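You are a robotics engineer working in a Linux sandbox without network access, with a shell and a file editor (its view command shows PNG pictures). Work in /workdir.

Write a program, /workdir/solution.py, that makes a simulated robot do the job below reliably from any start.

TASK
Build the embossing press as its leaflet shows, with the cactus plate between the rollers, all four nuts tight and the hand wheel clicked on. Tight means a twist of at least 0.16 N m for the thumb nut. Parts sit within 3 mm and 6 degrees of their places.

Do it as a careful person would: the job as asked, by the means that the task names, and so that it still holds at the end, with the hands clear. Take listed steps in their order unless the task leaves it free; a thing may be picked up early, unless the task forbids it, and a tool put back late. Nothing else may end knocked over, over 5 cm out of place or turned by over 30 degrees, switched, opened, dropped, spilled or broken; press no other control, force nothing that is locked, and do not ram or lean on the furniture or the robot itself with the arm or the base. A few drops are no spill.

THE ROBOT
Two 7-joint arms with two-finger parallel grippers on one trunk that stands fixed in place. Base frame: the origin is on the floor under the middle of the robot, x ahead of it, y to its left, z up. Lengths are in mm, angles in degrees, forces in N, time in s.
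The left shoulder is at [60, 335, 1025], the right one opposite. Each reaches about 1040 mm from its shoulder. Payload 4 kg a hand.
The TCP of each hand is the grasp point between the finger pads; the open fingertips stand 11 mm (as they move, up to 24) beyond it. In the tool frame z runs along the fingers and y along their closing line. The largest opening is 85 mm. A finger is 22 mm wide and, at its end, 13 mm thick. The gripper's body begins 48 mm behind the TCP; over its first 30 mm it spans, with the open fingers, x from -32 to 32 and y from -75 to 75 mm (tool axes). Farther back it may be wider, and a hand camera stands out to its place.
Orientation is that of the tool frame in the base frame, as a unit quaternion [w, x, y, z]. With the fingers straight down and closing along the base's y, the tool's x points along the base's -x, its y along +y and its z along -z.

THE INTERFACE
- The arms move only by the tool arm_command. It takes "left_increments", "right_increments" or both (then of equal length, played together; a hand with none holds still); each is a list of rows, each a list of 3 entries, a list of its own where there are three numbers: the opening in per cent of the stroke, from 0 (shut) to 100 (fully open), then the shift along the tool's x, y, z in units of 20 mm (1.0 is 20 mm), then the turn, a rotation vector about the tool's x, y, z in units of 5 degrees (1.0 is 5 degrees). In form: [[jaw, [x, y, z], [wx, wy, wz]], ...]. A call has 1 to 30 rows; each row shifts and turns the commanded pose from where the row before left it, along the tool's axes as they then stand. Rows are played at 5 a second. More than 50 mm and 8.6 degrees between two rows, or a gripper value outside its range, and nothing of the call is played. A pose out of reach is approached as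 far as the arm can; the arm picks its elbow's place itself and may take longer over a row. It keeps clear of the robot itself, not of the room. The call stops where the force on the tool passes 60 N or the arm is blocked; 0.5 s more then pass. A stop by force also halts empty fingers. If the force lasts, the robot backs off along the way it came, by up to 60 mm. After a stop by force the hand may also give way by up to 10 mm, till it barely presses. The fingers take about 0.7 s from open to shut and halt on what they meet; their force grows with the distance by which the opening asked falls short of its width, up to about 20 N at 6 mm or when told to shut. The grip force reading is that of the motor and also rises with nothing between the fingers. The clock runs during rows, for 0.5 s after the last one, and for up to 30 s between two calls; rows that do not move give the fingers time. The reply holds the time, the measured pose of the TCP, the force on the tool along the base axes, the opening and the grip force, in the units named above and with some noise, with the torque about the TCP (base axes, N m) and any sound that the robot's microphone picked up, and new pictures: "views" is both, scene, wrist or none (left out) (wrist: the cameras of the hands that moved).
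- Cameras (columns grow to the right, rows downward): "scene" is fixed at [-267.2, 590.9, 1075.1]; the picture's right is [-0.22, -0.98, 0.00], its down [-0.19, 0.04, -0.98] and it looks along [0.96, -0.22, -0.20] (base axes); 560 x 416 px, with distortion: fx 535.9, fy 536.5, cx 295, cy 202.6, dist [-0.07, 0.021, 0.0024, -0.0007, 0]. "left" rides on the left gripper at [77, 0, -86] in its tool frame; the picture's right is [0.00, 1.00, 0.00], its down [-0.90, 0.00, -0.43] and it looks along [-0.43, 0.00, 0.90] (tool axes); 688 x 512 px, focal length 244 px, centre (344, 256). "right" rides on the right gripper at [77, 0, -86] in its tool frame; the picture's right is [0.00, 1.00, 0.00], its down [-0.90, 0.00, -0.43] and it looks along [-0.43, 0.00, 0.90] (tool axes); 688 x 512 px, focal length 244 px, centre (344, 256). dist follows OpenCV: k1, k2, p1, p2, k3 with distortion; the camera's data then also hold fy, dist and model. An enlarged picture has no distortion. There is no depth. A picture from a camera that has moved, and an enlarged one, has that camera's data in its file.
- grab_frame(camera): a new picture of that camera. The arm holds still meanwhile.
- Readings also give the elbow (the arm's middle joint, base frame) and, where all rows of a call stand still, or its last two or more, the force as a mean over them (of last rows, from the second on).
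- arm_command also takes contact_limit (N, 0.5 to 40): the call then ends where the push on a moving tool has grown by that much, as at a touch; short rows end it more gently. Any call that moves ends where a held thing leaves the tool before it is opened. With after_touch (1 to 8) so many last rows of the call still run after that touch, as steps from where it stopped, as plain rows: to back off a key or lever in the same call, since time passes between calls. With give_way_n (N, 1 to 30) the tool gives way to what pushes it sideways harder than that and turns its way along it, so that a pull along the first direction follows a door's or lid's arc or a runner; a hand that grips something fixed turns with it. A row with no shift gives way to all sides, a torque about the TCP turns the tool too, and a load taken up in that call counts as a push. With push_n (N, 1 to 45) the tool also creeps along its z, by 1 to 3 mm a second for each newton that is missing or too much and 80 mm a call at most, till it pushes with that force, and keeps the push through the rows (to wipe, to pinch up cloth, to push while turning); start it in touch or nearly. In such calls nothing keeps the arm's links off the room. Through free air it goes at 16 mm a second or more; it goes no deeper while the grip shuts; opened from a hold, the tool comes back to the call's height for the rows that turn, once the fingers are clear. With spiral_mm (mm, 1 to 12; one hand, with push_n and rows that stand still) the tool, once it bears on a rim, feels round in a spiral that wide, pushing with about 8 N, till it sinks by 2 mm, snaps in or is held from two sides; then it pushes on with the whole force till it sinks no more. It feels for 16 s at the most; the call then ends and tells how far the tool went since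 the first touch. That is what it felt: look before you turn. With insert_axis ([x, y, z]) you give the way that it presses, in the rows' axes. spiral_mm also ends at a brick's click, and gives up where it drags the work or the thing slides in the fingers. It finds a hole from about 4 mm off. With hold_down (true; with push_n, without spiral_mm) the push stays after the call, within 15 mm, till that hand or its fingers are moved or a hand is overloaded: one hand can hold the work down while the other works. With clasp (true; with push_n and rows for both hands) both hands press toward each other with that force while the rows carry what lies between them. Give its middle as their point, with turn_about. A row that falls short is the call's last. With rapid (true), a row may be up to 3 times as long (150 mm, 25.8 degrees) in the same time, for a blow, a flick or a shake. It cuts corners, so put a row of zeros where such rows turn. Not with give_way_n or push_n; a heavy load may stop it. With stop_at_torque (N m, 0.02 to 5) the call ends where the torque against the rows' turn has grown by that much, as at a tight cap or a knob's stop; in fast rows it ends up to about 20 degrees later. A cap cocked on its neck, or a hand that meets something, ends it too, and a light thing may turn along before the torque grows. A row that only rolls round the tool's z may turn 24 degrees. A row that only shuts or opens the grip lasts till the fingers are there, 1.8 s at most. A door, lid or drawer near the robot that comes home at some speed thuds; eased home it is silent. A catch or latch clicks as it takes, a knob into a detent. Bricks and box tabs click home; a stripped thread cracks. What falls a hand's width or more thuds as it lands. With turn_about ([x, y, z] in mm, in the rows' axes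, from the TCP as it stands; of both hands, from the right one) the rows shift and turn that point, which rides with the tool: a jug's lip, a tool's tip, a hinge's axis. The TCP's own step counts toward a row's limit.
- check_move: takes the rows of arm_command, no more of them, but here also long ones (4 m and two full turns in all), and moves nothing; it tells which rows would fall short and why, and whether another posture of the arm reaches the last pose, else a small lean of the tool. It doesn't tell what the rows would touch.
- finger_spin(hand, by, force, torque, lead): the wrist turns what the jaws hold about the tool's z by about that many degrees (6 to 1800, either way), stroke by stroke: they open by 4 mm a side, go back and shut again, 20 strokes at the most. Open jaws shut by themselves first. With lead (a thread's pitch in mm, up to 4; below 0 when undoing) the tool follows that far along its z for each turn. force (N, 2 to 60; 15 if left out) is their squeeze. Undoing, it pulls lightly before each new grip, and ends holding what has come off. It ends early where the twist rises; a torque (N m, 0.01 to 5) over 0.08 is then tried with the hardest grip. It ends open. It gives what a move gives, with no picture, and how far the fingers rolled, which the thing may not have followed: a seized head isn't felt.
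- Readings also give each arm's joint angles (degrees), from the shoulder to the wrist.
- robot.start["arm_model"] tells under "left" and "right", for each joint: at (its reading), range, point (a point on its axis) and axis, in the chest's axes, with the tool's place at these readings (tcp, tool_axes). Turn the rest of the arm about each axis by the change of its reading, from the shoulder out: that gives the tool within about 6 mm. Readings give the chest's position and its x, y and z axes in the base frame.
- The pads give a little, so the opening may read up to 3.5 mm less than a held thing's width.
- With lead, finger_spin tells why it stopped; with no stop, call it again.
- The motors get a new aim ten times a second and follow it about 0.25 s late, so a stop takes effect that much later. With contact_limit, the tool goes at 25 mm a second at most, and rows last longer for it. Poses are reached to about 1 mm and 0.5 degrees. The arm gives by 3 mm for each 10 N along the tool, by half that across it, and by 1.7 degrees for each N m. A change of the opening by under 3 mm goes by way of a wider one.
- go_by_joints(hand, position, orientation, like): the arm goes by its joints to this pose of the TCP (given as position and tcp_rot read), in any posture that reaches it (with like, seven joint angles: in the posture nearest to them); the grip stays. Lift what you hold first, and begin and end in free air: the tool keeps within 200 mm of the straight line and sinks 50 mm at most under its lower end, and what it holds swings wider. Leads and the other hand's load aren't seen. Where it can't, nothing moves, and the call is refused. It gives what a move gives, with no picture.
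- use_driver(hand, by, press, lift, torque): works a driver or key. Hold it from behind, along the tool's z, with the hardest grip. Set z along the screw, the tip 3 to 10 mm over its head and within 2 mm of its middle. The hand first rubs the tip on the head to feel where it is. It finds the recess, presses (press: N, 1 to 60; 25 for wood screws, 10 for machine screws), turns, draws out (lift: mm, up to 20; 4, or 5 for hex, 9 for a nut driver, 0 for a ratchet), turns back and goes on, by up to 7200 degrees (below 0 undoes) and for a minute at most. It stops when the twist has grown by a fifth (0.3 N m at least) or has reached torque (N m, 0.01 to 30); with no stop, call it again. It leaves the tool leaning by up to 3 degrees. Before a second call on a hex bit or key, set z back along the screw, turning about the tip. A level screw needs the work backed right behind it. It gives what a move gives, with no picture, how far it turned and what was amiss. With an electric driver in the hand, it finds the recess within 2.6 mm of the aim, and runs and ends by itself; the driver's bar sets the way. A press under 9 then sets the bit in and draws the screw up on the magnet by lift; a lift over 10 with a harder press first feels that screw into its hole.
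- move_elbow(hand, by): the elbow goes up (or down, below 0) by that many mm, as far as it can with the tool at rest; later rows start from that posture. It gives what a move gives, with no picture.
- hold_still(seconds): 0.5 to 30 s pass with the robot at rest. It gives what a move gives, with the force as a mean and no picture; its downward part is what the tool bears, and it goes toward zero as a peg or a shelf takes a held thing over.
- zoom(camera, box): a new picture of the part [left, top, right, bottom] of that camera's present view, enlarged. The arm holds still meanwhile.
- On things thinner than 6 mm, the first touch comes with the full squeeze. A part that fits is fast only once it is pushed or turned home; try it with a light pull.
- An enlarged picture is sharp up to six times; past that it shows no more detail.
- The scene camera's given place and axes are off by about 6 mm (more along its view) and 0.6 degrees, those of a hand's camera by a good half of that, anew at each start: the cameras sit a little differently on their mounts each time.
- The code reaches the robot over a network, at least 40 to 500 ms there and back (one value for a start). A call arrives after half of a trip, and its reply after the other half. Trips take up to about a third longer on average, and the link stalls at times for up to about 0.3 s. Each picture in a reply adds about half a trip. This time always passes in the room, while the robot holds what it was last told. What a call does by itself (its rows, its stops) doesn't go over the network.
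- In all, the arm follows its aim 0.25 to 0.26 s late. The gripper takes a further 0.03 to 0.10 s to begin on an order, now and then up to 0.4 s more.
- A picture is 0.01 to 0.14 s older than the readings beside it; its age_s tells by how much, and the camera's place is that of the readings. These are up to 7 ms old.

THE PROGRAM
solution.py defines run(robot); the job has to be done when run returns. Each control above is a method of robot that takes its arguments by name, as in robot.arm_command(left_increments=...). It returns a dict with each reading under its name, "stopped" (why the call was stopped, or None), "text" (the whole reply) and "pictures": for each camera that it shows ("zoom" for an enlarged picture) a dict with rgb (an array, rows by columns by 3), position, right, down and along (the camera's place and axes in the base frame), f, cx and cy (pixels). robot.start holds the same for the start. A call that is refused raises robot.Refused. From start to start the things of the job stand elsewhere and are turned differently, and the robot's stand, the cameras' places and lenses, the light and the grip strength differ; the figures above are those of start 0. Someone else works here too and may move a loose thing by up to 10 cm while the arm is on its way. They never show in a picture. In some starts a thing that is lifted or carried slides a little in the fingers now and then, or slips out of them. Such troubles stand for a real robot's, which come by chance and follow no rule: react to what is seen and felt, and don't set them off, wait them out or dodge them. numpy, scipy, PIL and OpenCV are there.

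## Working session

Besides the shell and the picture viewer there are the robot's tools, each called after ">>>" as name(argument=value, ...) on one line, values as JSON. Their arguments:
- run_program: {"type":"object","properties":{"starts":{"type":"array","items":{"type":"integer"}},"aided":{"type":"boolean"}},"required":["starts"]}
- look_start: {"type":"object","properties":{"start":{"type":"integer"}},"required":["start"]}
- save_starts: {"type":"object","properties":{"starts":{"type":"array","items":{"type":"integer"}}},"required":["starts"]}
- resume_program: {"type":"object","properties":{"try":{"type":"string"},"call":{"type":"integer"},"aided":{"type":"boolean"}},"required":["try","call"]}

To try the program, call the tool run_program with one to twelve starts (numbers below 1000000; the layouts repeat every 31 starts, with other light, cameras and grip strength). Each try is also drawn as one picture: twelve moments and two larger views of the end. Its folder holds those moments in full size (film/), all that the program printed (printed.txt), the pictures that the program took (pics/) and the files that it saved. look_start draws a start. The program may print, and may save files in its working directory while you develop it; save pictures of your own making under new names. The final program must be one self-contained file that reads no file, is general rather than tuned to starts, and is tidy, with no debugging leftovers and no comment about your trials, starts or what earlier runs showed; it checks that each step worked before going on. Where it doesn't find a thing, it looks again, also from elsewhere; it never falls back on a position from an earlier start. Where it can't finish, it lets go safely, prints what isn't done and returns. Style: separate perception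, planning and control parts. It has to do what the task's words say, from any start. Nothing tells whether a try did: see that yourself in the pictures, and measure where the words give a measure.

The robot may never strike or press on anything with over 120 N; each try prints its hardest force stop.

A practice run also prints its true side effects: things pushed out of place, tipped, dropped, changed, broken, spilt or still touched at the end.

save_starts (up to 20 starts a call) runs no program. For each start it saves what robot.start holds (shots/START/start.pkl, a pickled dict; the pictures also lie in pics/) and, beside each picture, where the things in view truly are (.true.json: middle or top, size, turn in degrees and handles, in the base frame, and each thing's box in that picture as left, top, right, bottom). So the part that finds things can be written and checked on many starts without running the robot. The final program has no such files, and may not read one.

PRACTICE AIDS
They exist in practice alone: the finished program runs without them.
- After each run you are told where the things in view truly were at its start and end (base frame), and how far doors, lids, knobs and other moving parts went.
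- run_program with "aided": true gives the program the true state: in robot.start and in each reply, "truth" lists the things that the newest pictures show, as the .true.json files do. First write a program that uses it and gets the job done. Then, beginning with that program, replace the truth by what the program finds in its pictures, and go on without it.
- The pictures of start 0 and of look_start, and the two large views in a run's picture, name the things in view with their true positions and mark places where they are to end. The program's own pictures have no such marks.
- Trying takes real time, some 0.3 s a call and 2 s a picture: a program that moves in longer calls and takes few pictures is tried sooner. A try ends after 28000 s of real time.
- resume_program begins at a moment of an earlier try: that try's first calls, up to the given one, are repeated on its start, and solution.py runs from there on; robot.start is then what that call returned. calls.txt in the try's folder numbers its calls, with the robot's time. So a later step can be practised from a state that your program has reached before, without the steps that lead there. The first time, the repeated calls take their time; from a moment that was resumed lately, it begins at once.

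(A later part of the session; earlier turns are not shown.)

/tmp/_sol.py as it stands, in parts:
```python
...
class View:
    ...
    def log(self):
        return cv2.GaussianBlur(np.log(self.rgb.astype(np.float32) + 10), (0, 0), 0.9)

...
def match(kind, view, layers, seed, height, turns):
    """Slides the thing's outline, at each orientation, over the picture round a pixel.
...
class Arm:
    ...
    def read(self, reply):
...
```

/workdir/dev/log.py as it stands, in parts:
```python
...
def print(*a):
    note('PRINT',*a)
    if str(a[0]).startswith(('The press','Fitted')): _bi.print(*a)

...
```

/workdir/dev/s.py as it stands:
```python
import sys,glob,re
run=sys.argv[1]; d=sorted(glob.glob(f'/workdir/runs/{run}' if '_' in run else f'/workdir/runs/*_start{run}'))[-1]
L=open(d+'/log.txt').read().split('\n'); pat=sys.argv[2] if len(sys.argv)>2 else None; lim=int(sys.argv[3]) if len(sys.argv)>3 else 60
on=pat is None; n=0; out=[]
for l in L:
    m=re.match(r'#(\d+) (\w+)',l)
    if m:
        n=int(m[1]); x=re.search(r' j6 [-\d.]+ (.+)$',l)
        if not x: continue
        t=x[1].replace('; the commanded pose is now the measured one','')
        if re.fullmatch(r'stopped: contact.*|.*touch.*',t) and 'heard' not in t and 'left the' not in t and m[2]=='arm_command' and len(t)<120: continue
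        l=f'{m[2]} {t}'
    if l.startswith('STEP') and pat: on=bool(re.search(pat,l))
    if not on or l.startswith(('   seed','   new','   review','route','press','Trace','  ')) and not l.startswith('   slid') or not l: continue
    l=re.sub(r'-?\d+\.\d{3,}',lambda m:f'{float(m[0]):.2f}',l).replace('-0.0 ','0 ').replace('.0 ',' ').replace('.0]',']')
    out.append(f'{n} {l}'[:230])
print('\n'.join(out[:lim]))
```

```bash
cd /workdir && cat dev/why.py dev/plan.py dev/map.py; sed -n 1,60p dev/lib.py; grep -n "BENCH_" src/10_models.py | head -20
```

```text
import sys; sys.path.insert(0,'/workdir/dev')
from lib import *
import collections
def why(b,th,n=3,width=None):
    sc=b.scene; ob=b.planner.obstacles([th]); lift=lift_for(th,Obstacles(sc.solid_clouds([th]))); print(th.kind.name,show(th.place),'lift',lift)
    named=[('frame',FRAME.cloud),('wood',np.vstack([sc.cells[sc.wood]+h*Z for h in (3,11)]))]+[(t.kind.name,t.cloud) for t in sc.everything() if t is not th]
    for a in b.arms:
        t=time.time(); s=Stances(a,th.kind,th.place,ob,lift); u=s.usable(True); ok=np.isfinite(s.least)
        print(' ',a.side,{float(w):(int((ok&(s.grips.widths==w)).sum()),int((u&(s.grips.widths==w)).sum())) for w in set(s.grips.widths)},round(time.time()-t,1))
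        for w in set(s.grips.widths):
            for g in np.argsort(s.least+s.grips.costs+1e9*(s.grips.widths!=w))[:n]:
                if ok[g] and s.grips.widths[g]==w:
                    tool=s.places[s.costs[g].argmin()]@s.grips.tools[g]; o=min(w+9,FULL_GAP)
                    c={k:round(c,1) for k,pts in named+[('wall',np.zeros((0,3)))] if (c:=Obstacles([pts]).clearance(tool,hand_boxes(o),3))<1}
                    print('   ',w,show(tool).round(),round(s.least[g]+s.grips.costs[g]),round(s.room(tool,w,o,5),1),'wall' if 'wall' in c else c)
def pick(b,x,y): return min(b.scene.things,key=lambda t:length(t.position[:2]-(x,y)))
if __name__=='__main__':
    for a in sys.argv[1:]:
        r,x,y=a.split(','); b=state(r); why(b,pick(b,float(x),float(y)),2)
import sys; sys.path.insert(0,'/workdir/dev')
from lib import *
def desc(tr): return tr and f'{tr.arm.side} w{tr.width} grip {inverse(tr.hold)[:3,3].round(1)} tilt {angle(tr.take.tool[:3,2],-Z):.0f} {angle(tr.leave.tool[:3,2],-Z):.0f} open {tr.take.opening-tr.width:.0f} {tr.leave.opening-tr.width:.0f} cost {tr.cost:.0f} firm {tr.firm} to {show(tr.place).round()}'
def plan_all(b,verbose=True,routes=True):
    sc=b.scene; T=[time.time()]
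    def say(*a):
        print(*a,f'{time.time()-T[0]:.0f}s',flush=True)
    def go(arm,goal,what):
        if routes and not Routes(arm,goal,b.lookout.obstacles()).first(): say('  NO ROUTE',what,show(goal).round())
        arm.aim=goal; arm.joints=Posture(arm.shoulder,goal).joints
    def carry(th,tr,end):
        arm=tr.arm; go(arm,pose(Routes.OPEN_AIR,pointing(-Z,unit((Routes.OPEN_AIR-arm.shoulder[:3,3])*[1,1,0])))if 0 else parking_poses(arm)[0],'park') if 0 else None
        arm.gap=FULL_GAP; go(arm,tr.take.tool@shift(z=-APPROACH),'reach')
        sc.things.remove(th); arm.load=Load(th.kind,tr.hold,tr.width,0); arm.gap=tr.width
        arm.aim=moved(tr.take.tool,tr.lift); arm.joints=Posture(arm.shoulder,arm.aim).joints
        go(arm,end,'carry'); arm.load=None; arm.gap=FULL_GAP
        arm.aim=tr.leave.tool@shift(z=-APPROACH); arm.joints=Posture(arm.shoulder,arm.aim).joints
    def relay(th,tr):
        skew=difference(th.kind.nearest(tr.take.tool@tr.hold,th.place),th.place)[1]
        if verbose or skew>5 or tr.cost>75 or not tr.firm or th.kind is not cur[0].kind: say(' ',cur[0].name,'STAGE',th.kind.name,show(th.place)[[0,1,3]].round(),f'skew {skew:.0f}',desc(tr))
        carry(th,tr,moved(tr.leave.tool,LIFT*Z)); sc.things.append(Thing(th.kind,moved(tr.place,-th.kind.lowest(tr.place)*Z))); n[0]+=1
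    def install(step,th,tr):
        if verbose or tr.cost>75 or not tr.firm or tr.arm is not b.arms[0]: say(' ',step.name,show(th.place)[:2].round(),desc(tr))
        carry(th,tr,moved(tr.leave.tool,-step.standoff*step.way)); sc.seated[step]=Thing(step.kind,step.seat); return True
    b.lookout.inspect=lambda th:th; b.lookout.hunt=lambda *a:None; b.handler.relay=relay; b.fitter.install=install
    cur=[None]; n=[0]
    for step in b.open_steps():
        cur[0]=step
        for k in range(6):
            try: b.attempt(step)
            except Trouble as e:
                say(' ',step.name,'TROUBLE',e,[show(t.place).round() for t in sc.all(step.kind) if t.failures])
                if not sc.all(step.kind) or min(t.failures for t in sc.all(step.kind))>0: break
            if step in sc.seated: break
        if step not in sc.seated: say(' ',step.name,'FAILED'); sc.seated[step]=Thing(step.kind,step.seat); sc.things=[t for t in sc.things if not(t.kind is step.kind and t.failures)]
    say('  stagings',n[0])
if __name__=='__main__':
    for a in sys.argv[1:]:
        r,*n=a.split(','); print('==',a); plan_all(state(r,*map(int,n)),False)
import sys; sys.path.insert(0,'/workdir/dev')
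from lib import *
def plan_view(b,S=0.62):
    sc=b.scene; W,H=int(1000*S),int(560*S); im=np.full((H,W,3),255,np.uint8); T=lambda p:np.c_[(p[...,0].ravel()+560)*S,(380-p[...,1].ravel())*S].astype(np.int32)
    for m,c in((sc.bare,(225,225,225)),(sc.wood,(200,160,100))):
        for u in T(sc.cells[m]): cv2.rectangle(im,tuple(u-1),tuple(u+1),c,-1)
    col=dict(gold=(230,180,0),teal=(0,140,140),black=(0,0,0),steel=(120,120,160),slate=(70,80,110),cream=(150,200,120),red=(220,0,0),wood=(160,110,50),white=(200,200,255))
    for shape,place in sorted(sc.solids(),key=lambda s:s[1][2,3]):
        for c,k in zip(shape.pieces,shape.colours): cv2.polylines(im,[cv2.convexHull(T(apply(place,c)))],True,col.get(k,(0,200,0)),1)
    cv2.polylines(im,[T(np.array([[-600,BENCH_FRONT],[BENCH_RIGHT,BENCH_FRONT],[BENCH_RIGHT,BENCH_BACK],[-600,BENCH_BACK]]))],False,(0,0,255))
    return im
if __name__=='__main__':
    grid([(a,plan_view(state(a.split(',')[0],*map(int,a.split(',')[1:])))) for a in sys.argv[1:]],2)
import glob,sys,pickle,json,os,time
_src=''.join(open(f).read() for f in sorted(glob.glob('/workdir/src/*.py')))
open('/tmp/_sol.py','w').write(_src)
exec(compile(_src,'/tmp/_sol.py','exec'))
sys.path.insert(0,'/workdir/dev')
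from zs import sheet
np.set_printoptions(precision=2,suppress=True,linewidth=170)
def qpose(d,s):
    q=d[s+'_tcp_rot']; return pose(d[s+'_position'],Rotation.from_quat([*q[1:],q[0]]).as_matrix())
def given(p): return pose(p['position'],Rotation.from_matrix(np.array([p[k] for k in ('right','down','along')]).T).as_matrix())
def bright(rgb):
    im=rgb.astype(np.float32); return np.ascontiguousarray((255*np.clip(im/np.percentile(im,99.5),0,1)**.8).astype(np.uint8))
def draw(view,items,im=None,hand=False,col=(255,0,255),r=12):
    im=bright(view.rgb) if im is None else im
    for shape,place in items:
        P,_=shape.edges(apply(inverse(place),view.eye))
        for u in view.project(apply(place,P)):
            if abs(u).max()<3000: cv2.circle(im,tuple(np.round(u*16).astype(int).tolist()),r,col,-1,cv2.LINE_AA,4)
    if hand:
        c,_=cv2.findContours((view.clear<.5).astype(np.uint8),cv2.RETR_LIST,cv2.CHAIN_APPROX_NONE); cv2.drawContours(im,c,-1,(0,255,0),1)
    return im
def show(T): return np.r_[T[:3,3],Rotation.from_matrix(T[:3,:3]).as_euler('ZYX',degrees=True)].round(2)
def truth(s):
    th={}
    for c in ['scene','left','right']:
        for t in json.load(open(f'/workdir/shots/{s%31}/pics/000_{c}.true.json'))['things']:
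            th[(t['name'],tuple(t.get('centre',t.get('top',[]))))]=t
    return th
def note(*a): pass
def rdir(run): return sorted(glob.glob(f'/workdir/runs/{run}' if '_' in str(run) else f'/workdir/runs/*_start{run}'))[-1]
def calls(run):
    out={}
    for f in sorted(glob.glob(rdir(run)+'/call*.pkl')):
        n,kw,d=pickle.load(open(f,'rb'))
        for p in (d.get('pictures') or {}).values():
            if p['rgb'].ndim<3: p['rgb']=cv2.imdecode(p['rgb'],1)
        out[int(f.split('call')[-1][:-4])]=(n,kw,d)
    return out
def old_views(run,F,mounts={}):
    out={}
    for i,(n,kw,d) in calls(run).items():
        if 'left_position' in d: last=d
        if n in('zoom','grab_frame') and kw['camera']!='scene':
            s=kw['camera']; p=list(d['pictures'].values())[0]; m=mounts.get(s,np.eye(4)); out[i]=View(p,inverse(F)@given(p)@m,CAMERA@m,last[s+'_finger_gap'])
    return out
def views(run):
    out={}
    for f in sorted(glob.glob(rdir(run)+'/view*.pkl')):
        p,cam,mount,gap,items=pickle.load(open(f,'rb')); p['rgb']=cv2.imdecode(p['rgb'],1); v=View(p,cam,mount,gap)
        K={k.name:k for k in PARTS+[LEAFLET,BOARD]}; v.items=[(K[n],P) for n,P in items]; out[int(f.split('view')[-1][:-4])]=v
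    return out
exec('def _state('+open('/workdir/dev/log.py').read().split('def _state(')[1])
class Dummy: _n=0
def state(run,n=None):
    fs=sorted(glob.glob(rdir(run)+'/state*.pkl'),key=lambda f:int(f.split('state')[-1][:-4])); f=fs[-1] if n is None else [f for f in fs if int(f.split('state')[-1][:-4])<=n][-1]
    return restore(Dummy(),pickle.load(open(f,'rb')))
def crop(v,p,r,n=360,items=(),gam=.6):
    p=np.array(p,float); c=v.project(p[None])[0]; s=n/2/(r/v.pixel_size(p))
    M=np.array([[s,0,n/2-s*c[0]],[0,s,n/2-s*c[1]]]); im=(255*np.clip(v.rgb/np.percentile(v.rgb,92),0,1)**gam).astype(np.uint8)
    im=cv2.warpAffine(im,M,(n,n),flags=cv2.INTER_CUBIC)
9:BENCH_HEIGHT = 740.0
10:BENCH_FRONT, BENCH_BACK, BENCH_RIGHT = -135.0, 360.0, 396.0
159:UNKNOWN_BACK_LEFT = Shape(15.0).box((-900, -400), (130, BENCH_BACK), (0, 265), None, edges=False)
160:UNKNOWN_BACK = Shape(15.0).box((-400, BENCH_RIGHT), (130, BENCH_BACK), (0, 265), None, edges=False)
```

```bash
cd /workdir && python3 dev/s.py 023_start123 'thumb nut 4' 40; echo; python3 dev/s.py 023_start127 'thumb nut 3' 40
```

```text
645 STEP thumb nut 4 645
646 go_by_joints stops so far: 1, the hardest at 70 N
647 go_by_joints stops so far: 1, the hardest at 70 N
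648 go_by_joints stops so far: 1, the hardest at 70 N
650 go_by_joints stops so far: 1, the hardest at 70 N
651 inspected [-385.2 123.5 6.9 -179.8 0 -0] 0.87
651 PRINT thumb nut 4: the thumb nut can't be taken hold of
651 STEP thumb nut 4 651
652 go_by_joints stops so far: 1, the hardest at 70 N
653 go_by_joints stops so far: 1, the hardest at 70 N
654 go_by_joints stops so far: 1, the hardest at 70 N
656 go_by_joints stops so far: 1, the hardest at 70 N
657 inspected [-385.5 122.3 6.9 -179.2 0.1 0.1] 0.87
657 PRINT thumb nut 4: the thumb nut can't be taken hold of
657 STEP thumb nut 4 657
658 go_by_joints stops so far: 1, the hardest at 70 N
660 go_by_joints stops so far: 1, the hardest at 70 N
661 go_by_joints stops so far: 1, the hardest at 70 N
662 inspected [-385.5 122.3 6.9 -179.2 0.1 0.1] 0.87
662 PRINT thumb nut 4: the thumb nut can't be taken hold of
662 STEP thumb nut 4 662
663 go_by_joints stops so far: 1, the hardest at 70 N
664 go_by_joints stops so far: 1, the hardest at 70 N
665 go_by_joints stops so far: 1, the hardest at 70 N
667 go_by_joints stops so far: 1, the hardest at 70 N
669 go_by_joints stops so far: 1, the hardest at 70 N
671 go_by_joints stops so far: 1, the hardest at 70 N
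673 go_by_joints stops so far: 1, the hardest at 70 N
675 go_by_joints stops so far: 1, the hardest at 70 N
677 go_by_joints stops so far: 1, the hardest at 70 N
679 go_by_joints stops so far: 1, the hardest at 70 N
681 go_by_joints stops so far: 1, the hardest at 70 N
683 go_by_joints stops so far: 1, the hardest at 70 N
685 go_by_joints stops so far: 1, the hardest at 70 N
687 go_by_joints stops so far: 1, the hardest at 70 N
689 go_by_joints stops so far: 1, the hardest at 70 N
691 go_by_joints stops so far: 1, the hardest at 70 N
693 go_by_joints stops so far: 1, the hardest at 70 N
695 go_by_joints stops so far: 1, the hardest at 70 N
697 go_by_joints stops so far: 1, the hardest at 70 N

442 STEP thumb nut 3 442
446 inspected [-318.5 192.7 12 -71.6 -75 89.9] 0.87
446 STAGING thumb nut left [0 21.4 12.4 -90 -60 180] [-330.2 188.8 33.4 -161.7 30 180] [-126.5 -103.7 23.4 150 -60 180] 40 84.84
451 hover [-318.4 192 11.4 -73.2 -75 90.6] 0.86 113 (0.94, 0.99)
457 in hand [0.4 -0.4 -1 0 0.2 0.4] 0.89 62
460 in hand [0 -0.1 -0.2 0 0 0.1] 0.91 62
464 STEP thumb nut 3 464
469 inspected [-144.3 -93.6 6.8 -120.1 0.1 -0.1] 0.82
469 TRANSFER left [0 0 22.7 90 0 180] [-144.3 -93.7 29.5 59.9 -0.1 -179.9] [-29 -40 114.7 45 0 180] [ 0.  0. 30.] 40 40 9.50
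472 hover [-145.5 -93.9 6.5 -120.1 0 -0] 0.91 114 (1.28, 0.03)
478 in hand [-0.4 0.2 0.2 0 -0.1 -0.2] 0.92 62
481 in hand [0 -0.1 0 0 0 0] 0.89 62
483 arm_command stopped in row 9 (left hand): the force on the tool changed by as much as was asked; the commanded pose now lies on the row's line, as far along as the tool got
483 inserted 4.77 [-0.4 0 -4.8 -0.3 0.2 0.2] [-0.21  0.07  0.9 ]
484 in hand [0 0.1 0.1 0 -0.1 -0] 0.88 62
484 to go -0.67
485 finger_spin fingers rolled: 930 | strokes: 6
485 spun 930 3.83
486 finger_spin fingers rolled: 900 | strokes: 6
486 spun 1830 2.94
487 finger_spin fingers rolled: 336 | strokes: 4 | stopped: the twist at the wrist rose to the torque asked for
487 spun 2166 2.93
488 finger_spin fingers rolled: 410 | strokes: 7
488 spun 2576 6.23
489 finger_spin fingers rolled: 2 | strokes: 5 | stopped: the arm has no room for the strokes
489 spun 2578 6.53
490 finger_spin fingers rolled: 2 | strokes: 5 | stopped: the arm has no room for the strokes
490 spun 2580 6.73
491 finger_spin fingers rolled: 1 | strokes: 4 | stopped: the grip shut on nothing
491 spun 2581 9.63
492 finger_spin fingers rolled: 0 | strokes: 0 | stopped: the jaws are shut, and hold nothing
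492 spun 2581 9.63
493 finger_spin fingers rolled: 0 | strokes: 0 | stopped: the jaws are shut, and hold nothing
495 arm_command left hand out of reach, approached as far as the arm can: row 1 (row 1: joint 7 at its end (1 is at the shoulder); short by 0 mm and 6 degrees)
495 PRINT thumb nut 3: the thumb nut has left the hand
495 STEP thumb nut 3 495
505 SEAT lower back block [0 0 0 0 0 0] 0 0
505 SEAT lower back block [0.2 1.3 0.4 0 0.3 0.6] 0.81 32
505 SEAT lower back block [0 0 0 0 0 0] 0 0
505 SEAT lower front block [0.6 0 0 -0.1 0.2 -0] 0.25 1
```

```bash
cd /workdir && grep -E '^#(48[3-9]|49[0-5]) ' runs/023_start127/log.txt | cut -c1-260; python3 - <<'E'
import glob,re,collections
# all finger_spin sequences
C=collections.Counter(); rows=[]
for f in sorted(glob.glob('runs/02[13]_*/log.txt')):
    seq=[]
    for l in open(f):
        if l.startswith('inserted') and seq: rows.append((f[5:17],seq)); seq=[]
        m=re.match(r'#\d+ finger_spin.*?T(\[.*?\]) gap ([\d.]+) j7 ([-\d.]+).*fingers rolled: (-?\d+) \| strokes: (\d+)(.*)',l)
        if m: seq.append(f"{m[4]}/{m[5]}{'T' if 'twist' in m[6] else '!' if 'stopped' in m[6] else ''}")
    if seq: rows.append((f[5:17],seq))
last=None
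for r,s in rows:
    print(('\n'+r+': ' if r!=last else ' | ')+' '.join(s),end=''); last=r
E
```

```text
#483 arm_command {'left_increments': 11, 'contact_limit': 6} t=1641.2 r1.6 c111 [540.8, 299.7, 859.2] F[-0.1, 0.2, 0.9] T[-0.01, 0.03, -0.02] gap 21.8 j7 -4.6 j6 49.8 stopped in row 9 (left hand): the force on the tool changed by as much as was asked; the comm
#484 zoom {} t=None r1.1 c111  
#485 finger_spin {'hand': 'left', 'by': 1800, 'force': 15, 'torque': 0.3, 'lead': 1.0} t=1703.2 r33.8 c111 [540.5, 300.0, 858.2] F[1.2, -0.5, -0.4] T[-0.04, -0.01, 0.01] gap 34.2 j7 170.9 j6 61.8 fingers rolled: 930.0 | strokes: 6
#486 finger_spin {'hand': 'left', 'by': 1800, 'force': 15, 'torque': 0.3, 'lead': 1.0} t=1772.4 r38.9 c111 [541.9, 299.7, 857.3] F[0.0, 0.5, -0.1] T[-0.02, 0.0, -0.03] gap 34.2 j7 172.2 j6 62.3 fingers rolled: 900.0 | strokes: 6
#487 finger_spin {'hand': 'left', 'by': 1800, 'force': 15, 'torque': 0.3, 'lead': 1.0} t=1811.3 r22.0 c111 [541.7, 299.4, 857.3] F[-0.3, 0.6, 0.4] T[-0.01, -0.02, 0.02] gap 34.2 j7 128.1 j6 56.9 fingers rolled: 336.0 | strokes: 4 | stopped: the twist at the wr
#488 finger_spin {'hand': 'left', 'by': 1800, 'force': 15, 'torque': 0.3, 'lead': 1.0} t=1874.7 r32.1 c111 [542.2, 300.5, 860.6] F[-0.5, 0.6, -0.6] T[0.01, -0.01, -0.01] gap 34.2 j7 176.5 j6 107.9 fingers rolled: 410.0 | strokes: 7
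#489 finger_spin {'hand': 'left', 'by': 1800, 'force': 15, 'torque': 0.3, 'lead': 1.0} t=1901.3 r10.9 c111 [542.2, 300.5, 860.9] F[-0.2, 0.1, 0.9] T[0.04, -0.04, -0.02] gap 23.7 j7 176.5 j6 108.4 fingers rolled: 2.0 | strokes: 5 | stopped: the arm has no room 
#490 finger_spin {'hand': 'left', 'by': 1800, 'force': 15, 'torque': 0.3, 'lead': 1.0} t=1928.0 r11.0 c111 [542.2, 300.5, 861.1] F[0.5, 0.3, 0.5] T[0.02, -0.04, -0.04] gap 23.7 j7 176.5 j6 109.1 fingers rolled: 2.0 | strokes: 5 | stopped: the arm has no room f
#491 finger_spin {'hand': 'left', 'by': 1800, 'force': 15, 'torque': 0.3, 'lead': 1.0} t=1957.5 r12.1 c111 [541.0, 299.5, 864.0] F[0.7, 0.0, 0.4] T[-0.01, 0.01, 0.01] gap 0.0 j7 176.4 j6 111.3 fingers rolled: 1.0 | strokes: 4 | stopped: the grip shut on nothin
#492 finger_spin {'hand': 'left', 'by': 1800, 'force': 15, 'torque': 0.3, 'lead': 1.0} t=1958.7 r0.7 c111 [541.0, 299.5, 864.0] F[-0.2, 0.7, -0.1] T[-0.02, 0.02, -0.02] gap 0.0 j7 176.4 j6 111.3 fingers rolled: 0.0 | strokes: 0 | stopped: the jaws are shut, an
#493 finger_spin {'hand': 'left', 'by': -1800, 'force': 15, 'lead': -1.0} t=1959.9 r0.6 c111 [541.0, 299.6, 864.0] F[-0.5, -0.6, -0.2] T[0.02, -0.01, -0.04] gap 0.0 j7 176.4 j6 111.3 fingers rolled: 0.0 | strokes: 0 | stopped: the jaws are shut, and hold nothi
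#494 arm_command {'left_increments': 2} t=1961.2 r0.6 c111 [541.0, 299.5, 864.0] F[-0.5, 0.6, -0.6] T[-0.04, -0.01, -0.03] gap 0.0 j7 176.4 j6 111.3 
#495 arm_command {'left_increments': 21} t=1962.3 r0.6 c111 [541.0, 299.6, 864.0] F[-0.3, 0.2, 0.6] T[-0.02, 0.0, 0.01] gap 0.0 j7 176.4 j6 111.3 left hand out of reach, approached as far as the arm can: row 1 (row 1: joint 7 at its end (1 is at the shoulder);
```

```bash
cd /workdir && python3 - <<'E'
import glob,re,collections
rows=[]
for f in sorted(glob.glob('runs/02[13]_*/log.txt')):
    seq=[]
    for l in open(f):
        if l.startswith('inserted') and seq: rows.append((f[5:17],seq)); seq=[]
        m=re.match(r'#\d+ finger_spin.*?T(\[.*?\]) gap ([\d.]+) j7 ([-\d.]+) j6 ([-\d.]+).*fingers rolled: (-?[\d.]+) \| strokes: (\d+)(.*)',l)
        if m: seq.append(f"{float(m[5]):.0f}/{m[6]}{'T' if 'twist' in m[7] else '!' if 'stopped' in m[7] else ''}"+(f"(j7 {float(m[3]):.0f} j6 {float(m[4]):.0f})" if float(m[4])>90 else ''))
    if seq: rows.append((f[5:17],seq))
last=None
for r,s in rows:
    print(('\n'+r[4:]+': ' if r!=last else ' | ')+' '.join(s),end=''); last=r
E
python3 - <<'E'
import pickle
for n in (484,485,486,487,488,489):
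    name,kw,d=pickle.load(open(f'/workdir/runs/023_start127/call{n}.pkl','rb'))
    print(n,d.get('left_joint angles'),d.get('left_elbow'),d.get('left_tcp_rot'),d.get('left_gripper_force'))
E
```

```text
start103: 920/6 900/6 360/5T 1/2T | 920/6 900/6 373/5T 1/2T | 940/6 900/6 335/5T 2/2T
start93/: 910/6 900/6 373/5T 2/2T | 910/6 900/6 373/5T 174/5T | 930/6 900/6 322/4T 2/2T | 930/6 900/6 336/4T 1/2T
start95/: 900/6 900/6 361/5T 1/2T | 890/6 900/6 373/5T 2/2T | 910/6 900/6 335/5T 1/2T | 900/6 900/6 373/5T 1/2T
start96/: 910/6 900/6 373/6T 240/4T | 910/6 900/6 405/5T 312/4T | 930/6 900/6 328/4T 770/5 370/7(j7 176 j6 117) 54/3T 239/5T | 910/6 900/6 540/7 222/5T 288/4T
start97/: 930/6 900/6 336/4T 1/2T | 930/6 900/6 361/5T 1/2T | 940/6 900/6 336/4T 1/2T
start99/: 920/6 900/6 335/4T 1/2T | 920/6 900/6 373/5T 2/2T | 940/6 900/6 334/5T 2/2T | 920/6 900/6 335/4T 1/2T
start115: 920/6 900/6 351/5T 1/2T | 910/6 900/6 373/5T 2/2T | 930/6 900/6 335/4T 1/2T | 930/6 900/6 335/4T 2/2T
start116: 920/6 900/6 336/4T 1/2T | 900/6 900/6 361/5T 1/2T | 920/6 900/6 361/5T 180/5T | 920/6 900/6 335/4T 41/5T
start117: 930/6 900/6 336/4T 1/2T | 930/6 900/6 336/4T 2/2T | 950/6 890/6 335/4T 2/2T | 930/6 900/6 335/4T 1/2T
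start118: 930/6 900/6 335/4T 1/2T | 930/6 900/6 336/4T 2/2T | 940/6 900/6 335/4T 2/2T | 930/6 900/6 361/5T 1/2T
start119: 890/6 900/6 412/6T 1/2T | 900/6 900/6 456/5T 272/5T | 900/6 900/6 373/5T 352/8T | 910/6 900/6 373/5T 171/5T
start120: 930/6 900/6 335/4T 1/2T | 910/6 900/6 335/4T 1/2T | 930/6 900/6 335/4T 1/2T | 930/6 900/6 335/5T 1/2T
start121: 890/6 900/6 413/5T 2/2T
start123: 890/6 900/6 373/5T 1/2T | 900/6 900/6 373/5T 2/2T | 900/6 900/6 373/5T 1/2T
start125: 900/6 900/6 373/5T 2/2T | 890/6 900/6 372/5T 1/2T | 910/6 900/6 373/5T 2/2T | 900/6 900/6 372/5T 1/2T
start126: 900/6 900/6 361/5T 2/2T | 890/6 900/6 373/5T 2/2T | 910/6 900/6 373/5T 2/2T | 900/6 900/6 361/5T 1/2T
start127: 910/6 900/6 372/5T 183/4T | 910/6 900/6 373/5T 736/8 165/4T 680/6 181/5T 542/9T | 930/6 900/6 336/4T 410/7(j7 176 j6 108) 2/5!(j7 176 j6 108) 2/5!(j7 176 j6 109) 1/4!(j7 176 j6 111) 0/0!(j7 176 j6 111) 0/0!(j7 176 j6 111)484 None None None None
485 [-28.5, 47.9, -55.1, 93.7, 43.0, 61.8, 170.9] [327.1, 483.5, 1310.5] [0.002, 0.259, 0.966, -0.005] 0.0
486 [-28.8, 48.5, -55.6, 93.1, 42.8, 62.3, 172.2] [329.5, 487.8, 1306.9] [-0.002, 0.265, 0.964, -0.01] 0.0
487 [-22.5, 42.9, -42.5, 93.6, 32.7, 56.9, 128.1] [319.3, 442.7, 1336.5] [-0.003, -0.183, 0.983, -0.004] 0.1
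488 [-32.7, 85.7, -109.1, 93.3, 83.8, 107.9, 176.5] [404.6, 570.6, 1062.7] [0.004, 0.492, 0.871, -0.009] 0.1
489 [-32.6, 86.0, -109.6, 93.3, 84.0, 108.4, 176.5] [406.1, 569.3, 1061.8] [0.003, 0.492, 0.87, -0.009] 27.4
```

```bash
cd /workdir && python3 - <<'E'
s=open('dev/s.py').read()
s=s.replace("""        if re.fullmatch(r'stopped: contact""","""        t=re.sub(r'( \\| )?stops so far.*?\\d N','',t).strip()
        if not t or 'changed by as much as was asked' in t and 'heard' not in t: continue
        if re.fullmatch(r'stopped: contact""")
open('dev/s.py','w').write(s)
E
for s in 116 117 123 127; do echo == $s; grep -B3 'was stopped on its way' runs/023_start$s/log.txt | grep -v '^PRINT\|^--' | grep -B1 'stopped\|out of reach\|measured one'| grep -v '^--' | sed 's/go_by_joints//; s/ r[0-9.]* c[0-9]*//; s/; the commanded pose.*//' | cut -c1-330; done
```

```text
== 116
route [-122.6 103.0 154.0 -0.9 0.3 -179.9] [-58.0 -0.3 154.0 -0.1 -0.0 -179.8] [-58.0 -0.3 103.2 -0.1 -0.0 -179.8]
#221  {'hand': 'left'} t=478.9 [576.2, 537.9, 893.3] F[0.7, 0.0, 0.0] T[-0.02, 0.02, -0.01] gap 0.2 j7 67.2 j6 63.3 stopped (left hand): the held thing left the tool
#474  {'hand': 'left'} t=1253.5 [576.6, 751.8, 884.5] F[0.5, -0.5, -0.4] T[-0.01, 0.01, 0.01] gap 22.4 j7 68.7 j6 80.3 
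#475  {'hand': 'left'} t=1257.7 [384.5, 540.1, 886.8] F[0.8, -1.1, 0.5] T[0.03, -0.07, 0.02] gap 0.2 j7 62.2 j6 45.8 stopped (left hand): the held thing left the tool
route [-259.8 -40.0 83.3 -74.3 7.3 180.0] [-111.3 -82.2 59.0 60.0 7.4 179.9]
#543  {'hand': 'left'} t=1606.7 [612.9, 770.1, 799.2] F[0.4, 0.6, 0.0] T[0.03, 0.0, 0.02] gap 0.2 j7 154.0 j6 63.2 stopped (left hand): the held thing left the tool
== 117
route [0.7 0.3 156.6 89.8 -0.6 -180.0] [0.7 0.3 108.9 89.8 -0.6 -180.0]
#83  {'hand': 'left'} t=167.7 [484.2, 412.8, 897.3] F[-0.8, 0.1, -0.3] T[0.0, -0.01, 0.01] gap 0.1 j7 -33.0 j6 51.1 stopped (left hand): the held thing left the tool
== 123
refused 3 [134.9 -84.1 30.9 -150.3 -81.8 -0.2]
#58  {'hand': 'right'} t=155.2 [580.8, -294.7, 781.1] F[-4.3, 0.4, 4.5] T[-0.16, 0.23, 0.01] gap 27.8 j7 -74.0 j6 63.8 stops so far: 1, the hardest at 70 N | stopped (right hand): the force on the tool passed its limit at 70 N (the readings are from after the stop)
#91  {'hand': 'left'} t=230.0 [547.6, -278.9, 817.9] F[0.6, 0.0, -0.7] T[0.0, 0.02, 0.02] gap 28.0 j7 -61.4 j6 52.3 stops so far: 1, the hardest at 70 N
#92  {'hand': 'left'} t=232.6 [556.7, -279.2, 823.3] F[0.3, 0.0, 1.2] T[0.01, 0.03, -0.01] gap 0.0 j7 -27.2 j6 45.7 stops so far: 1, the hardest at 70 N | stopped (left hand): the held thing left the tool
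route [-331.0 265.1 188.5 76.8 -30.1 -180.0] [-260.0 -40.0 188.5 76.8 -30.1 -180.0] [150.0 -66.3 188.5 0.0 -30.2 -180.0] [150.5 -65.8 58.5 0.0 -30.2 -180.0]
#445  {'hand': 'left'} t=966.1 [899.5, 182.2, 930.0] F[0.1, -0.5, -0.5] T[-0.03, 0.02, 0.01] gap 0.1 j7 4.7 j6 59.0 stops so far: 1, the hardest at 70 N | stopped (left hand): the held thing left the tool
== 127
route [318.7 106.2 197.6 23.3 -30.1 180.0] [12.2 -39.6 197.6 -179.9 -30.1 -179.8] [12.2 -39.6 121.5 -179.9 -30.1 -179.8]
#130  {'hand': 'left'} t=282.8 [889.4, 156.0, 937.6] F[0.2, 0.5, -0.5] T[0.01, 0.05, 0.01] gap 0.1 j7 14.7 j6 60.9 stopped (left hand): the held thing left the tool
#147  {'hand': 'left'} t=319.7 [888.9, 161.7, 939.7] F[-0.2, 0.9, -0.6] T[-0.03, -0.05, 0.02] gap 15.6 j7 16.6 j6 61.4 heard: thud
#148  {'hand': 'left'} t=320.9 [890.4, 162.2, 939.2] F[1.0, -0.1, 0.1] T[0.0, -0.03, 0.03] gap 0.0 j7 16.6 j6 61.3 stopped (left hand): the held thing left the tool
```

```bash
cd /workdir && export OMP_NUM_THREADS=1 OPENBLAS_NUM_THREADS=1 && python3 dev/why.py 023_start123,-385,123 023_start122,-272,250; python3 dev/map.py 023_start123,645 023_start122,184 023_start121,400 023_start116,300
```

```text
thumb nut [-384.69  123.06    6.87 -179.24    0.09    0.06] lift [ 0.  0. 30.]
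  right {24.0: (61, 0)} 0.8
    24 [-379.  117.   28.  136.  -37.  180.] 21 -23.9 {'garden board': -23.9}
    24 [-379.  118.   27.  136.  -37.  180.] 21 -23.9 {'garden board': -23.9}
  left {24.0: (364, 0)} 1.1
    24 [-386.  119.   27.   76.    0.  180.] 0 -24.5 {'garden board': -24.5}
    24 [-386.  119.   28.   76.    0.  180.] 0 -23.6 {'garden board': -23.6}
feed table [-272.5   250.07    2.67 -125.75   -0.1     0.38] lift [ 0.  0. 30.]
  right {80.0: (0, 0), 54.0: (0, 0)} 0.9
  left {80.0: (0, 0), 54.0: (0, 0)} 0.0
```

View /workdir/view/a.png

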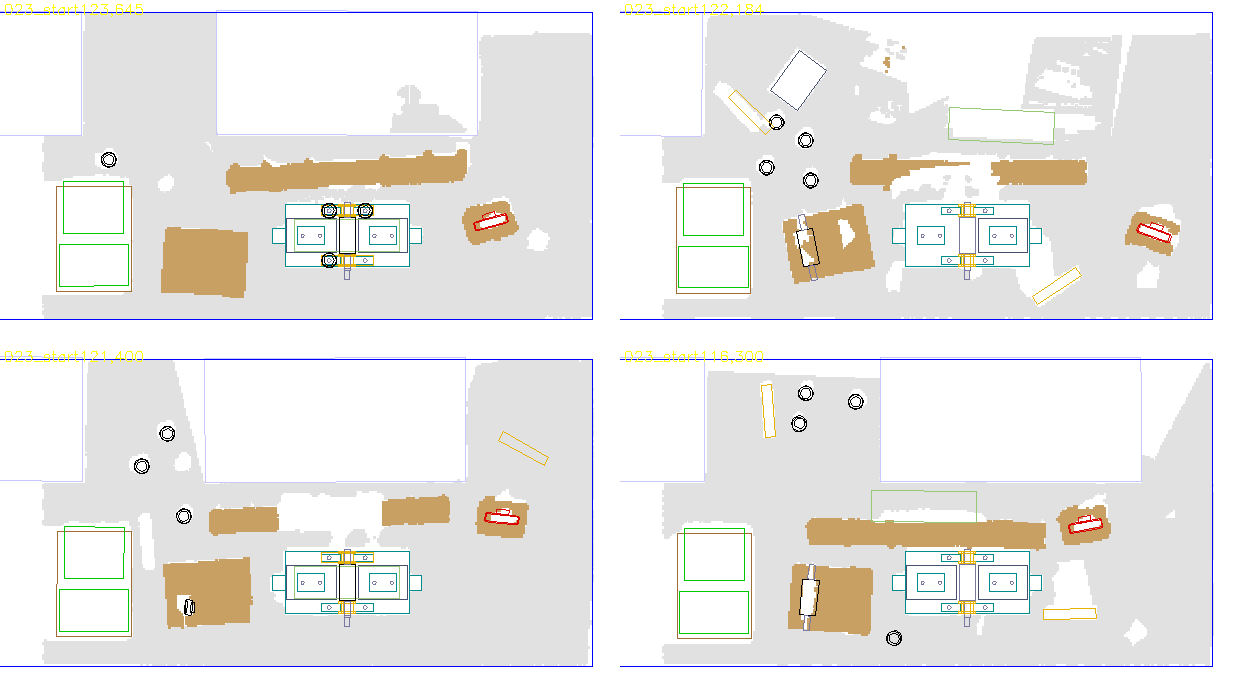

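```bash
cd /workdir && python3 dev/s.py 023_start123 'lower front' 50; sed -n 140,165p src/10_models.py
```

```text
44 STEP lower front block 44
48 inspected [235.5 -48.4 16.1 -43.8 0.1 180] 0.83
48 STAGING bearing block right [0 -16.6 -16.6 -90 -45 0] [224.1 -60.4 32.6 -133.9 45 179.9] [146.7 -77.3 26.1 30 -45 180] 44 98.58
50 hover [234.4 -49.4 16.3 -41.9 0.1 180] 0.59 70 (1.51, 1.85)
56    slid [-0.3 2.4 8.3 0.4 -0.3 -53.2] 0.47 50 firm 0.24 39
56 in hand [-0.3 2.4 8.3 0.4 -0.3 -53.2] 0.47 50
57 refused 3 [134.9 -84.1 30.9 -150.3 -81.8 -0.2]
58 go_by_joints | stopped (right hand): the force on the tool passed its limit at 70 N (the readings are from after the stop)
58 PRINT lower front block: the right arm was stopped on its way
58 STEP lower front block 58
62    slid [0.3 0 -10.6 -0.2 -1.3 6] 0.49 38 firm 0.36 50
62 in hand [0 -0.9 0.3 0 -0.1 0] 0.36 50
70 inspected [161.4 -80.7 9.5 0.2 -0.1 90] 0.92
70 STAGING bearing block left [0 14.9 19.4 90 37.5 180] [161.5 -100.1 24.4 90.4 -52.5 179.8] [156.6 -78.9 35.4 -120 37.5 -180] 44 95.62
79 calibration left [0.1 0.4 0 0.2 0 0] [-1.9 -3.9 -0.4 -0.7 0.7 -0.2] 0.74 1338
83 hover [161.2 -81.8 9.8 0.5 -0.2 90] 0.87 111 (1.18, 0.29)
89 in hand [0.2 0.1 0.3 0.1 0.1 0] 0.90 30
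90 refused 3 [125 -80 97 -108 48.8 -175.7]
90 refused 2 [129.6 -77.8 85.5 -10.5 1.7 -127.2]
92 go_by_joints | stopped (left hand): the held thing left the tool
92 PRINT lower front block: the left arm was stopped on its way
92 STEP lower front block 92
103 SEAT lower back block [-0.2 -0.3 0.2 -0.2 -1.1 -0.3] 0.91 57
103 SEAT lower back block [-1.1 -1.5 2.6 -1.5 -0.2 0.7] 0.76 75
103 SEAT lower back block [-0.8 -0.4 0 -1.3 0.9 -0.2] 0.89 66
107 inspected [114.3 -57.6 18.6 -12 -65 0.5] 0.92
107 TRANSFER right [-22.6 0 22.6 180 45 180] [103.6 -55.5 48.7 -11.6 -20 -179.8] [22.6 -40 48.6 0 45 180] [ 0.  0. 30.] 35 35 54.37
111 hover [114.5 -57 18.8 -11.7 -65.3 0.1] 0.90 105 (0.64, 0.36)
117 in hand [-1.5 0 0.8 0.1 0.2 0] 0.84 55
122 in hand [-0.2 0 0 0 0 -0] 0.82 51
124 inserted 66.64 [-47.5 -0.1 -46.9 -0.1 0.4 0.2] [-0.5  1.   0.5]
125 arm_command the right tool went since the first touch: [0.1, -2.3, -65.3] | stopped in row 3 (right hand): it sank and bears again, or is held from two sides
125 spiralled 0.98 [0.5 -0.9 -2.3 0 0.9 0.2] [-0.6  0.4  1. ]
126    slid [1.7 0 3.6 0 -3.7 0] 0.68 7 firm 0.57 7
126 in hand [1.7 0 3.6 0 -3.7 0] 0.68 7
126 to go 4.51
128    slid [-0.8 0.1 -4.6 0.1 8.8 0.3] 0.86 56 firm 0.76 48
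128 in hand [-0.8 0.1 -4.6 0.1 8.8 0.3] 0.86 56
130 in hand [-0.1 0.1 0 0.1 0.1 0.1] 0.85 56
132 inserted 63.43 [-49 -1.4 -40.1 -0.3 -0.2 -0.1] [ 0.2 -0.7  0.9]
133 arm_command the right tool went since the first touch: [-1.0, -3.8, -8.5] | stopped in row 3 (right hand): it sank and bears again, or is held from two sides
133 spiralled 55.48 [-39.7 0.4 -38.2 -0.9 -1.3 0.6] [0.3 0.4 0.3]
134 in hand [0.3 -0.1 0.2 0 0 -0.1] 0.86 53
134 to go 55.67
136 in hand [0 0 0 0.1 0 0] 0.84 56
138 inserted 62.06 [-48.2 -0.7 -39.2 0 0 0] [ 0.8 -0.3  0. ]
139 arm_command the right tool went since the first touch: [-1.2, -4.2, -6.6] | stopped in row 3 (right hand): it sank and bears again, or is held from two sides
139 spiralled 54.63 [-39.1 -0.4 -37.7 -1 -1 1] [-0.2  0.3  0.8]
140    slid [3.9 -0.2 3 -0.2 -15.1 -0.1] 0.84 53 firm 0.78 47
140 in hand [0.3 0 0.4 -0.1 0.3 -0] 0.78 47

    def nearest(self, place, other):
        """The pose that puts the thing at the same place and is turned least from another pose."""
        same = min(place @ self.symmetries, key=lambda turned: difference(turned, other)[1])
        if self.round_axis is None:
            return same
        tilt = swing(other[:3, :3] @ self.round_axis, same[:3, :3] @ self.round_axis)
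        return pose(same[:3, 3], rotation(tilt) @ other[:3, :3])

    def squared(self, place):
        """The same place, with a round thing's x axis turned level."""
        if self.round_axis is None or abs(place[2, :3] @ self.round_axis) > 0.999:
            return place
        level_x = unit(np.cross(place[:3, :3] @ self.round_axis, Z)) @ place[:3, :3]
        return place @ turn(self.round_axis, arctan(level_x @ np.cross(self.round_axis, X), level_x @ X))


FRAME = frame_shape()
UNKNOWN_LEFT = Shape(15.0).box((-600, -340), (-100, 110), (0, 135), None, edges=False)
UNKNOWN_BACK_LEFT = Shape(15.0).box((-900, -400), (130, BENCH_BACK), (0, 265), None, edges=False)
UNKNOWN_BACK = Shape(15.0).box((-400, BENCH_RIGHT), (130, BENCH_BACK), (0, 265), None, edges=False)


def spread(axis, *distances):
    return tuple(tuple(d * axis) for d in sorted({sign * d for d in distances for sign in SIGNS}))
```

```bash
cd /workdir && export OMP_NUM_THREADS=1 OPENBLAS_NUM_THREADS=1 && sed -n 1,139p src/10_models.py | grep -v '^$' | sed -n 8,200p; sed -n 165,264p src/10_models.py | grep -v '^$'
```

```text
PRESS_FLOORS = (10, 30, 48, 66, 84)
STUDS = [(x, y) for y in (40, -40) for x in (-29, 29)]
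def frame_shape():
    shape = Shape(6.0).box((-100, 100), (-50.3, 50.3), (0, 10), "teal")
    for s in SIGNS:
        shape.box((100 * s, 120 * s), (-12, 12), (0, 4.5), "teal", edges=False)
        shape.box((36 * s, 80 * s), (-14, 14), (10, 43), "teal")
        for x in (44, 72):
            shape.cylinder((x * s, 0, 0), Z, 2.5, (43, 48.6), "steel", (False, False))
        for t in SIGNS:
            shape.box((10.4 * s, 42 * s), (34 * t, 46 * t), (10, 75), "teal")
            shape.cylinder((29 * s, 40 * t, 0), Z, 3, (75, 96), "steel", (False, False))
    return shape
def block_shape():
    shape = Shape(2.5).box((-10, 10), (-6.4, 6.4), (-16, 5.5), "gold", edges=False)
    for s in SIGNS:
        shape.box((-14, 14), (6.4 * s, 9.5 * s), (-15, 5.5), "gold", edges=False)
        cheek = [(5.3, 5.5), (5.3, 13), (7.2, 16)]
        shape.piece([(x * s, y, z) for x, z in cheek + [(10, 16), (10, 5.5)] for y in (-9.5, 9.5)], "gold")
        for x, half, z in ((7.2, 9.5, 16), (5.3, 9.5, 13), (10, 6.4, 16), (10, 6.4, -14.7)):
            shape.line((x * s, -half, z), (x * s, half, z))
        shape.line((-5.3, 9.5 * s, 5.5), (5.3, 9.5 * s, 5.5))
        for t in SIGNS:
            shape.box((10 * s, 14 * s), (6.4 * t, 9.5 * t), (5.5, 16), "gold", edges=False)
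            shape.line(*[(x * s, 9.5 * t, z) for x, z in cheek + [(14, 16), (14, -13)]])
            shape.line((14 * s, 9.5 * t, 16), (14 * s, 6.4 * t, 16), (14 * s, 6.4 * t, -13))
            shape.line((14 * s, 6.4 * t, 16), (10 * s, 6.4 * t, 16))
            shape.line((14 * s, 7.2 * t, -14.5), (14 * s, 8.7 * t, -14.5))
    return shape
def roller_shape(colour, front_end):
    shape = Shape().cylinder((0, 0, 0), Y, 13, (-28.5, 28.5), colour, (False, False))
    shape.ring(-30 * Y, Y, 11.5).ring(30 * Y, Y, 11.5)
    shape.cylinder((0, 0, 0), Y, 5, (30, 53), "steel", (False, True))
    shape.cylinder((0, 0, 0), Y, 5, (max(front_end, -56), -30), "steel", (True, False))
    if front_end < -56:
        shape.cylinder((0, 0, 0), Y, 4, (front_end + 1.5, -56), "steel", (False, False))
        shape.ring(front_end * Y, Y, 2.6)
    return shape
def slab_shape(size, colour, holes=(), radius=0.0):
    shape = Shape().box(*[(-s / 2, s / 2) for s in size], colour)
    for x, s in itertools.product(holes, SIGNS):
        shape.ring(np.array([x, 0, s * size[2] / 2]), Z, radius)
    return shape
def nut_shape():
    shape = Shape(2.0).cylinder((0, 0, 0), Z, 12.2, (-2.2, 6.2), "black")
    shape.cylinder((0, 0, 0), Z, 11.2, (6.2, 7), "black", (False, True))
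    shape.cylinder((0, 0, 0), Z, 8.1, (-7, -2.2), "black", (True, False))
    return shape.ring(7 * Z, Z, 3.4).ring(-7 * Z, Z, 3.4)
def wheel_shape():
    shape = Shape().cylinder((0, 0, 0), Y, 27.5, (-5.3, 5.3), "red", (False, False))
    shape.cylinder((0, 0, 0), Y, 25.8, (-7.1, 7.1), "red").barrels.pop()
    shape.cylinder((0, 0, 0), Y, 10, (7.1, 14.75), "red", (False, True))
    return shape.ring(14.75 * Y, Y, 4.5)
def board_shape():
    """The neighbouring kit's board, with room for the cacti and blossoms that stand on it."""
    shape = Shape(8.0).box((-60, 60), (-85, 85), (-10, 10), "wood")
    shape.box((-56, 56), (-76, -9), (10, 29), None, edges=False)
    return shape.box((-48, 48), (9, 92), (10, 117), None, edges=False)
def leaflet_shape():
    shape = Shape(10.0).line((-210, 46, 80), (-210, 0, 0), (210, 0, 0), (210, 46, 80))
    return shape.piece([(x, y, z) for x in (-210, 210) for y, z in ((0, 0), (153, 265), (200, 0))], "white")
@dataclass(frozen=True)
class Pinch:
    """A pair of faces that the pads can bear on: their normal, the width between them and their extent.
    The grip may be moved along the faces to each of the offsets. The bite is how far the fingertips
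    reach past the point that they aim at.
    """
    axis: int
    width: float
    spans: tuple
    offsets: tuple = ((0, 0, 0),)
    least_bite: float = -8.0
@dataclass(eq=False)
class Kind:
    """A kind of thing, modelled as it sits in the press.
    girth: the least width of a patch of its colour that is worth a closer look.
    rests: the ways it can lie, the usual one first, as its upward axis and its middle's height.
    flips: the axes about which a half turn leaves it the same; round_axis: any turn does.
    near_flip: an axis about which a half turn leaves it only nearly the same.
    """
    name: str
    shape: Shape
    colour: str
    girth: float
    rests: list
    count: int = 1
    pinches: tuple = ()
    flips: tuple = ()
    round_axis: np.ndarray = None
    near_flip: np.ndarray = None
    headings: tuple = (-180, 180)
    def radius(self):
        shown = [corners for corners, colour in zip(self.shape.pieces, self.shape.colours) if colour]
        return float(np.linalg.norm(np.vstack(shown), axis=1).max())
    def symmetries(self):
        flips = [np.eye(4)] + [turn(axis, 180) for axis in self.flips]
        if self.round_axis is None:
            return np.array(flips)
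        return np.array([flip @ turn(self.round_axis, a) for flip in flips for a in range(0, 360, 15)])
    def lowest(self, place):
        """How far the thing's lowest point is above the bench."""
        return float(apply(place, self.shape.corners)[:, 2].min())
ROLLER_PINCH = Pinch(0, 26, ((0, 0), (-28, 28), (-4, 4)), spread(Y, 0, 8, 16), 4)
BLOCK = Kind("bearing block", block_shape(), "gold", 10, [(Z, 16), (Y, 9.5), (X, 14), (-Z, 16)], 4,
             (Pinch(1, 19, ((-14, 14), (0, 0), (-15, 16))), Pinch(0, 28, ((0, 0), (-9.5, 9.5), (-15, 16)))), (Z,))
STEEL_ROLLER = Kind("steel roller", roller_shape("steel", -72), "steel", 15, [(Z, 21), (Z, 13)], 1,
                    (ROLLER_PINCH,), round_axis=Y, near_flip=Z)
BLACK_ROLLER = Kind("black roller", roller_shape("black", -53), "black", 17, [(Z, 21), (Z, 13)], 1,
                    (ROLLER_PINCH,), (Z,), Y)
FEED_TABLE = Kind("feed table", slab_shape((80, 54, 6), "slate", (-14, 14), 3.5), "slate", 17, [(Z, 3)], 2,
                  (Pinch(1, 54, ((-40, 40), (0, 0), (-3, 3)), spread(X, 0, 7, 14, 24)),
                   Pinch(0, 80, ((0, 0), (-27, 27), (-3, 3)), spread(Y, 0, 8, 16))), (X, Y, Z))
PLATE = Kind("cactus plate", slab_shape((170, 52, 6), "cream"), "cream", 24, [(Z, 19), (Z, 3)], 1,
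             (Pinch(1, 52, ((-85, 85), (0, 0), (-3, 3)), spread(X, 0, 20, 40, 58, 66)),))
CAP_BAR = Kind("cap bar", slab_shape((84, 16, 10), "gold", (-29, 29), 3.6), "gold", 7, [(Z, 5), (Y, 8)], 2,
               (Pinch(1, 16, ((-42, 42), (0, 0), (-5, 5)), spread(X, 0, 10, 20, 28)),
                Pinch(2, 10, ((-42, 42), (-8, 8), (0, 0)), spread(X, 0, 20))), (X, Y, Z))
NUT = Kind("thumb nut", nut_shape(), "black", 9, [(Z, 7), (X, 12.2), (-Z, 7)], 4,
           (Pinch(0, 24, ((0, 0), (-4, 4), (-2, 6)), spread(Y, 0, 4, 8)),), round_axis=Z, near_flip=X)
WHEEL = Kind("hand wheel", wheel_shape(), "red", 9, [(Z, 31), (Z, 27.5), (Y, 7.1), (-Y, 14.75)], 1,
             (Pinch(0, 55, ((0, 0), (-6, 6), (-7, 7)), spread(Y, 0, 5, 9), 4),), round_axis=Y, near_flip=Z)
PARTS = [PLATE, WHEEL, BLACK_ROLLER, FEED_TABLE, CAP_BAR, BLOCK, NUT, STEEL_ROLLER]
LEAFLET = Kind("leaflet", leaflet_shape(), "white", 0, [(Z, 0)], 2)
BOARD = Kind("garden board", board_shape(), "wood", 45, [(Z, 10)], headings=(-9, 10))
@dataclass(eq=False)
class Step:
    """A step of the leaflet. The part comes in straight, first meets the press at the entry and is last
    looked at from the standoff; both are distances from its seat."""
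    name: str
    kind: Kind
    seat: np.ndarray
    entry: float
    standoff: float
    way_in: tuple = (0, 0, -1)
    @property
    def way(self):
        return np.array(self.way_in, float)
SIDES = (("back", 40), ("front", -40))
STEPS = [*[Step(f"lower {side} block", BLOCK, shift(0, y, 26), 65, 74) for side, y in SIDES],
         Step("steel roller", STEEL_ROLLER, shift(0, 0, 36.5), 10.5, 52),
         *[Step(f"upper {side} block", BLOCK, shift(0, y, 58), 33, 42) for side, y in SIDES],
         *[Step(f"{side} feed table", FEED_TABLE, shift(x, 0, 46), 5.6, 15) for side, x in (("right", 58), ("left", -58))],
         Step("cactus plate", PLATE, shift(0, 0, 52.5), 2, 32),
         Step("black roller", BLACK_ROLLER, shift(0, 0, 68.5), 10.5, 20),
         *[Step(f"{side} cap bar", CAP_BAR, shift(0, y, 80), 21, 28) for side, y in SIDES],
         *[Step(f"thumb nut {k + 1}", NUT, shift(x, y, 92), 11, 19) for k, (x, y) in enumerate(STUDS)],
         Step("hand wheel", WHEEL, shift(0, -70.75, 36.5), 16, 24, (0, 1, 0))]
# The hand, in the tool's axes.
CAMERA = pose((77, 0, -86), np.array([[0, 1, 0], [-0.9022, 0, -0.4313], [-0.4313, 0, 0.9022]]).T)
FULL_GAP = 85.4
def fingertip(gap):
    """How far beyond the grasp point the fingertips stand at this opening."""
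    return np.sqrt(57.15 ** 2 - (gap / 2 - 4.9) ** 2) - 32.0
@functools.cache
def hand_boxes(gap):
    """The fingers, the gripper and the arm's last links as boxes: pairs of a pose and half sizes."""
    def box(xs, ys, zs):
        spans = np.array([xs, ys, zs], float)
        return pose(spans.mean(1)), abs(spans[:, 1] - spans[:, 0]) / 2
    def link(start, end, half_x, half_thickness):
        start, end = np.array([0, *start], float), np.array([0, *end], float)
        along = unit(end - start)
        return (pose((start + end) / 2, np.array([X, np.cross(along, X), along]).T),
                np.array([half_x, half_thickness, length(end - start) / 2]))
    tip, half = fingertip(gap), gap / 2
    boxes = []
    for s in SIGNS:
        boxes += [box((-11, 11), (half * s, (half + 8) * s), (tip - 38, tip)),
                  box((-11, 11), ((half + 6) * s, (half + 13.5) * s), (tip - 45, tip - 4)),
                  box((-14, 14), ((half + 4) * s, (half + 32) * s), (tip - 60, tip - 40)),
                  link(((half + 8) * s, tip - 43), (12.7 * s, -83), 19.5, 6),
                  box((-14, 14), (min(half + 20, 58) * s, 76 * s), (-97, -34))]
    return boxes + [box((-32, 32), (-40, 40), (-90, -47)),
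                    box((-56, 45), (-46, 46), (-150, -76)),
                    box((45, 98), (-30, 30), (-150, -78)),
                    box((-48, 92), (-48, 48), (-250, -150))]
@functools.cache
def hand_shape(gap):
    """What the hand's own camera sees of the gripper."""
    shape = Shape().box((-21, 21), (-30, 30), (-88, -45), "hand", edges=False)
    for place, half in hand_boxes(gap)[:10]:
        shape.piece(apply(place, list(itertools.product(*zip(-half, half)))), "hand")
    return shape
```

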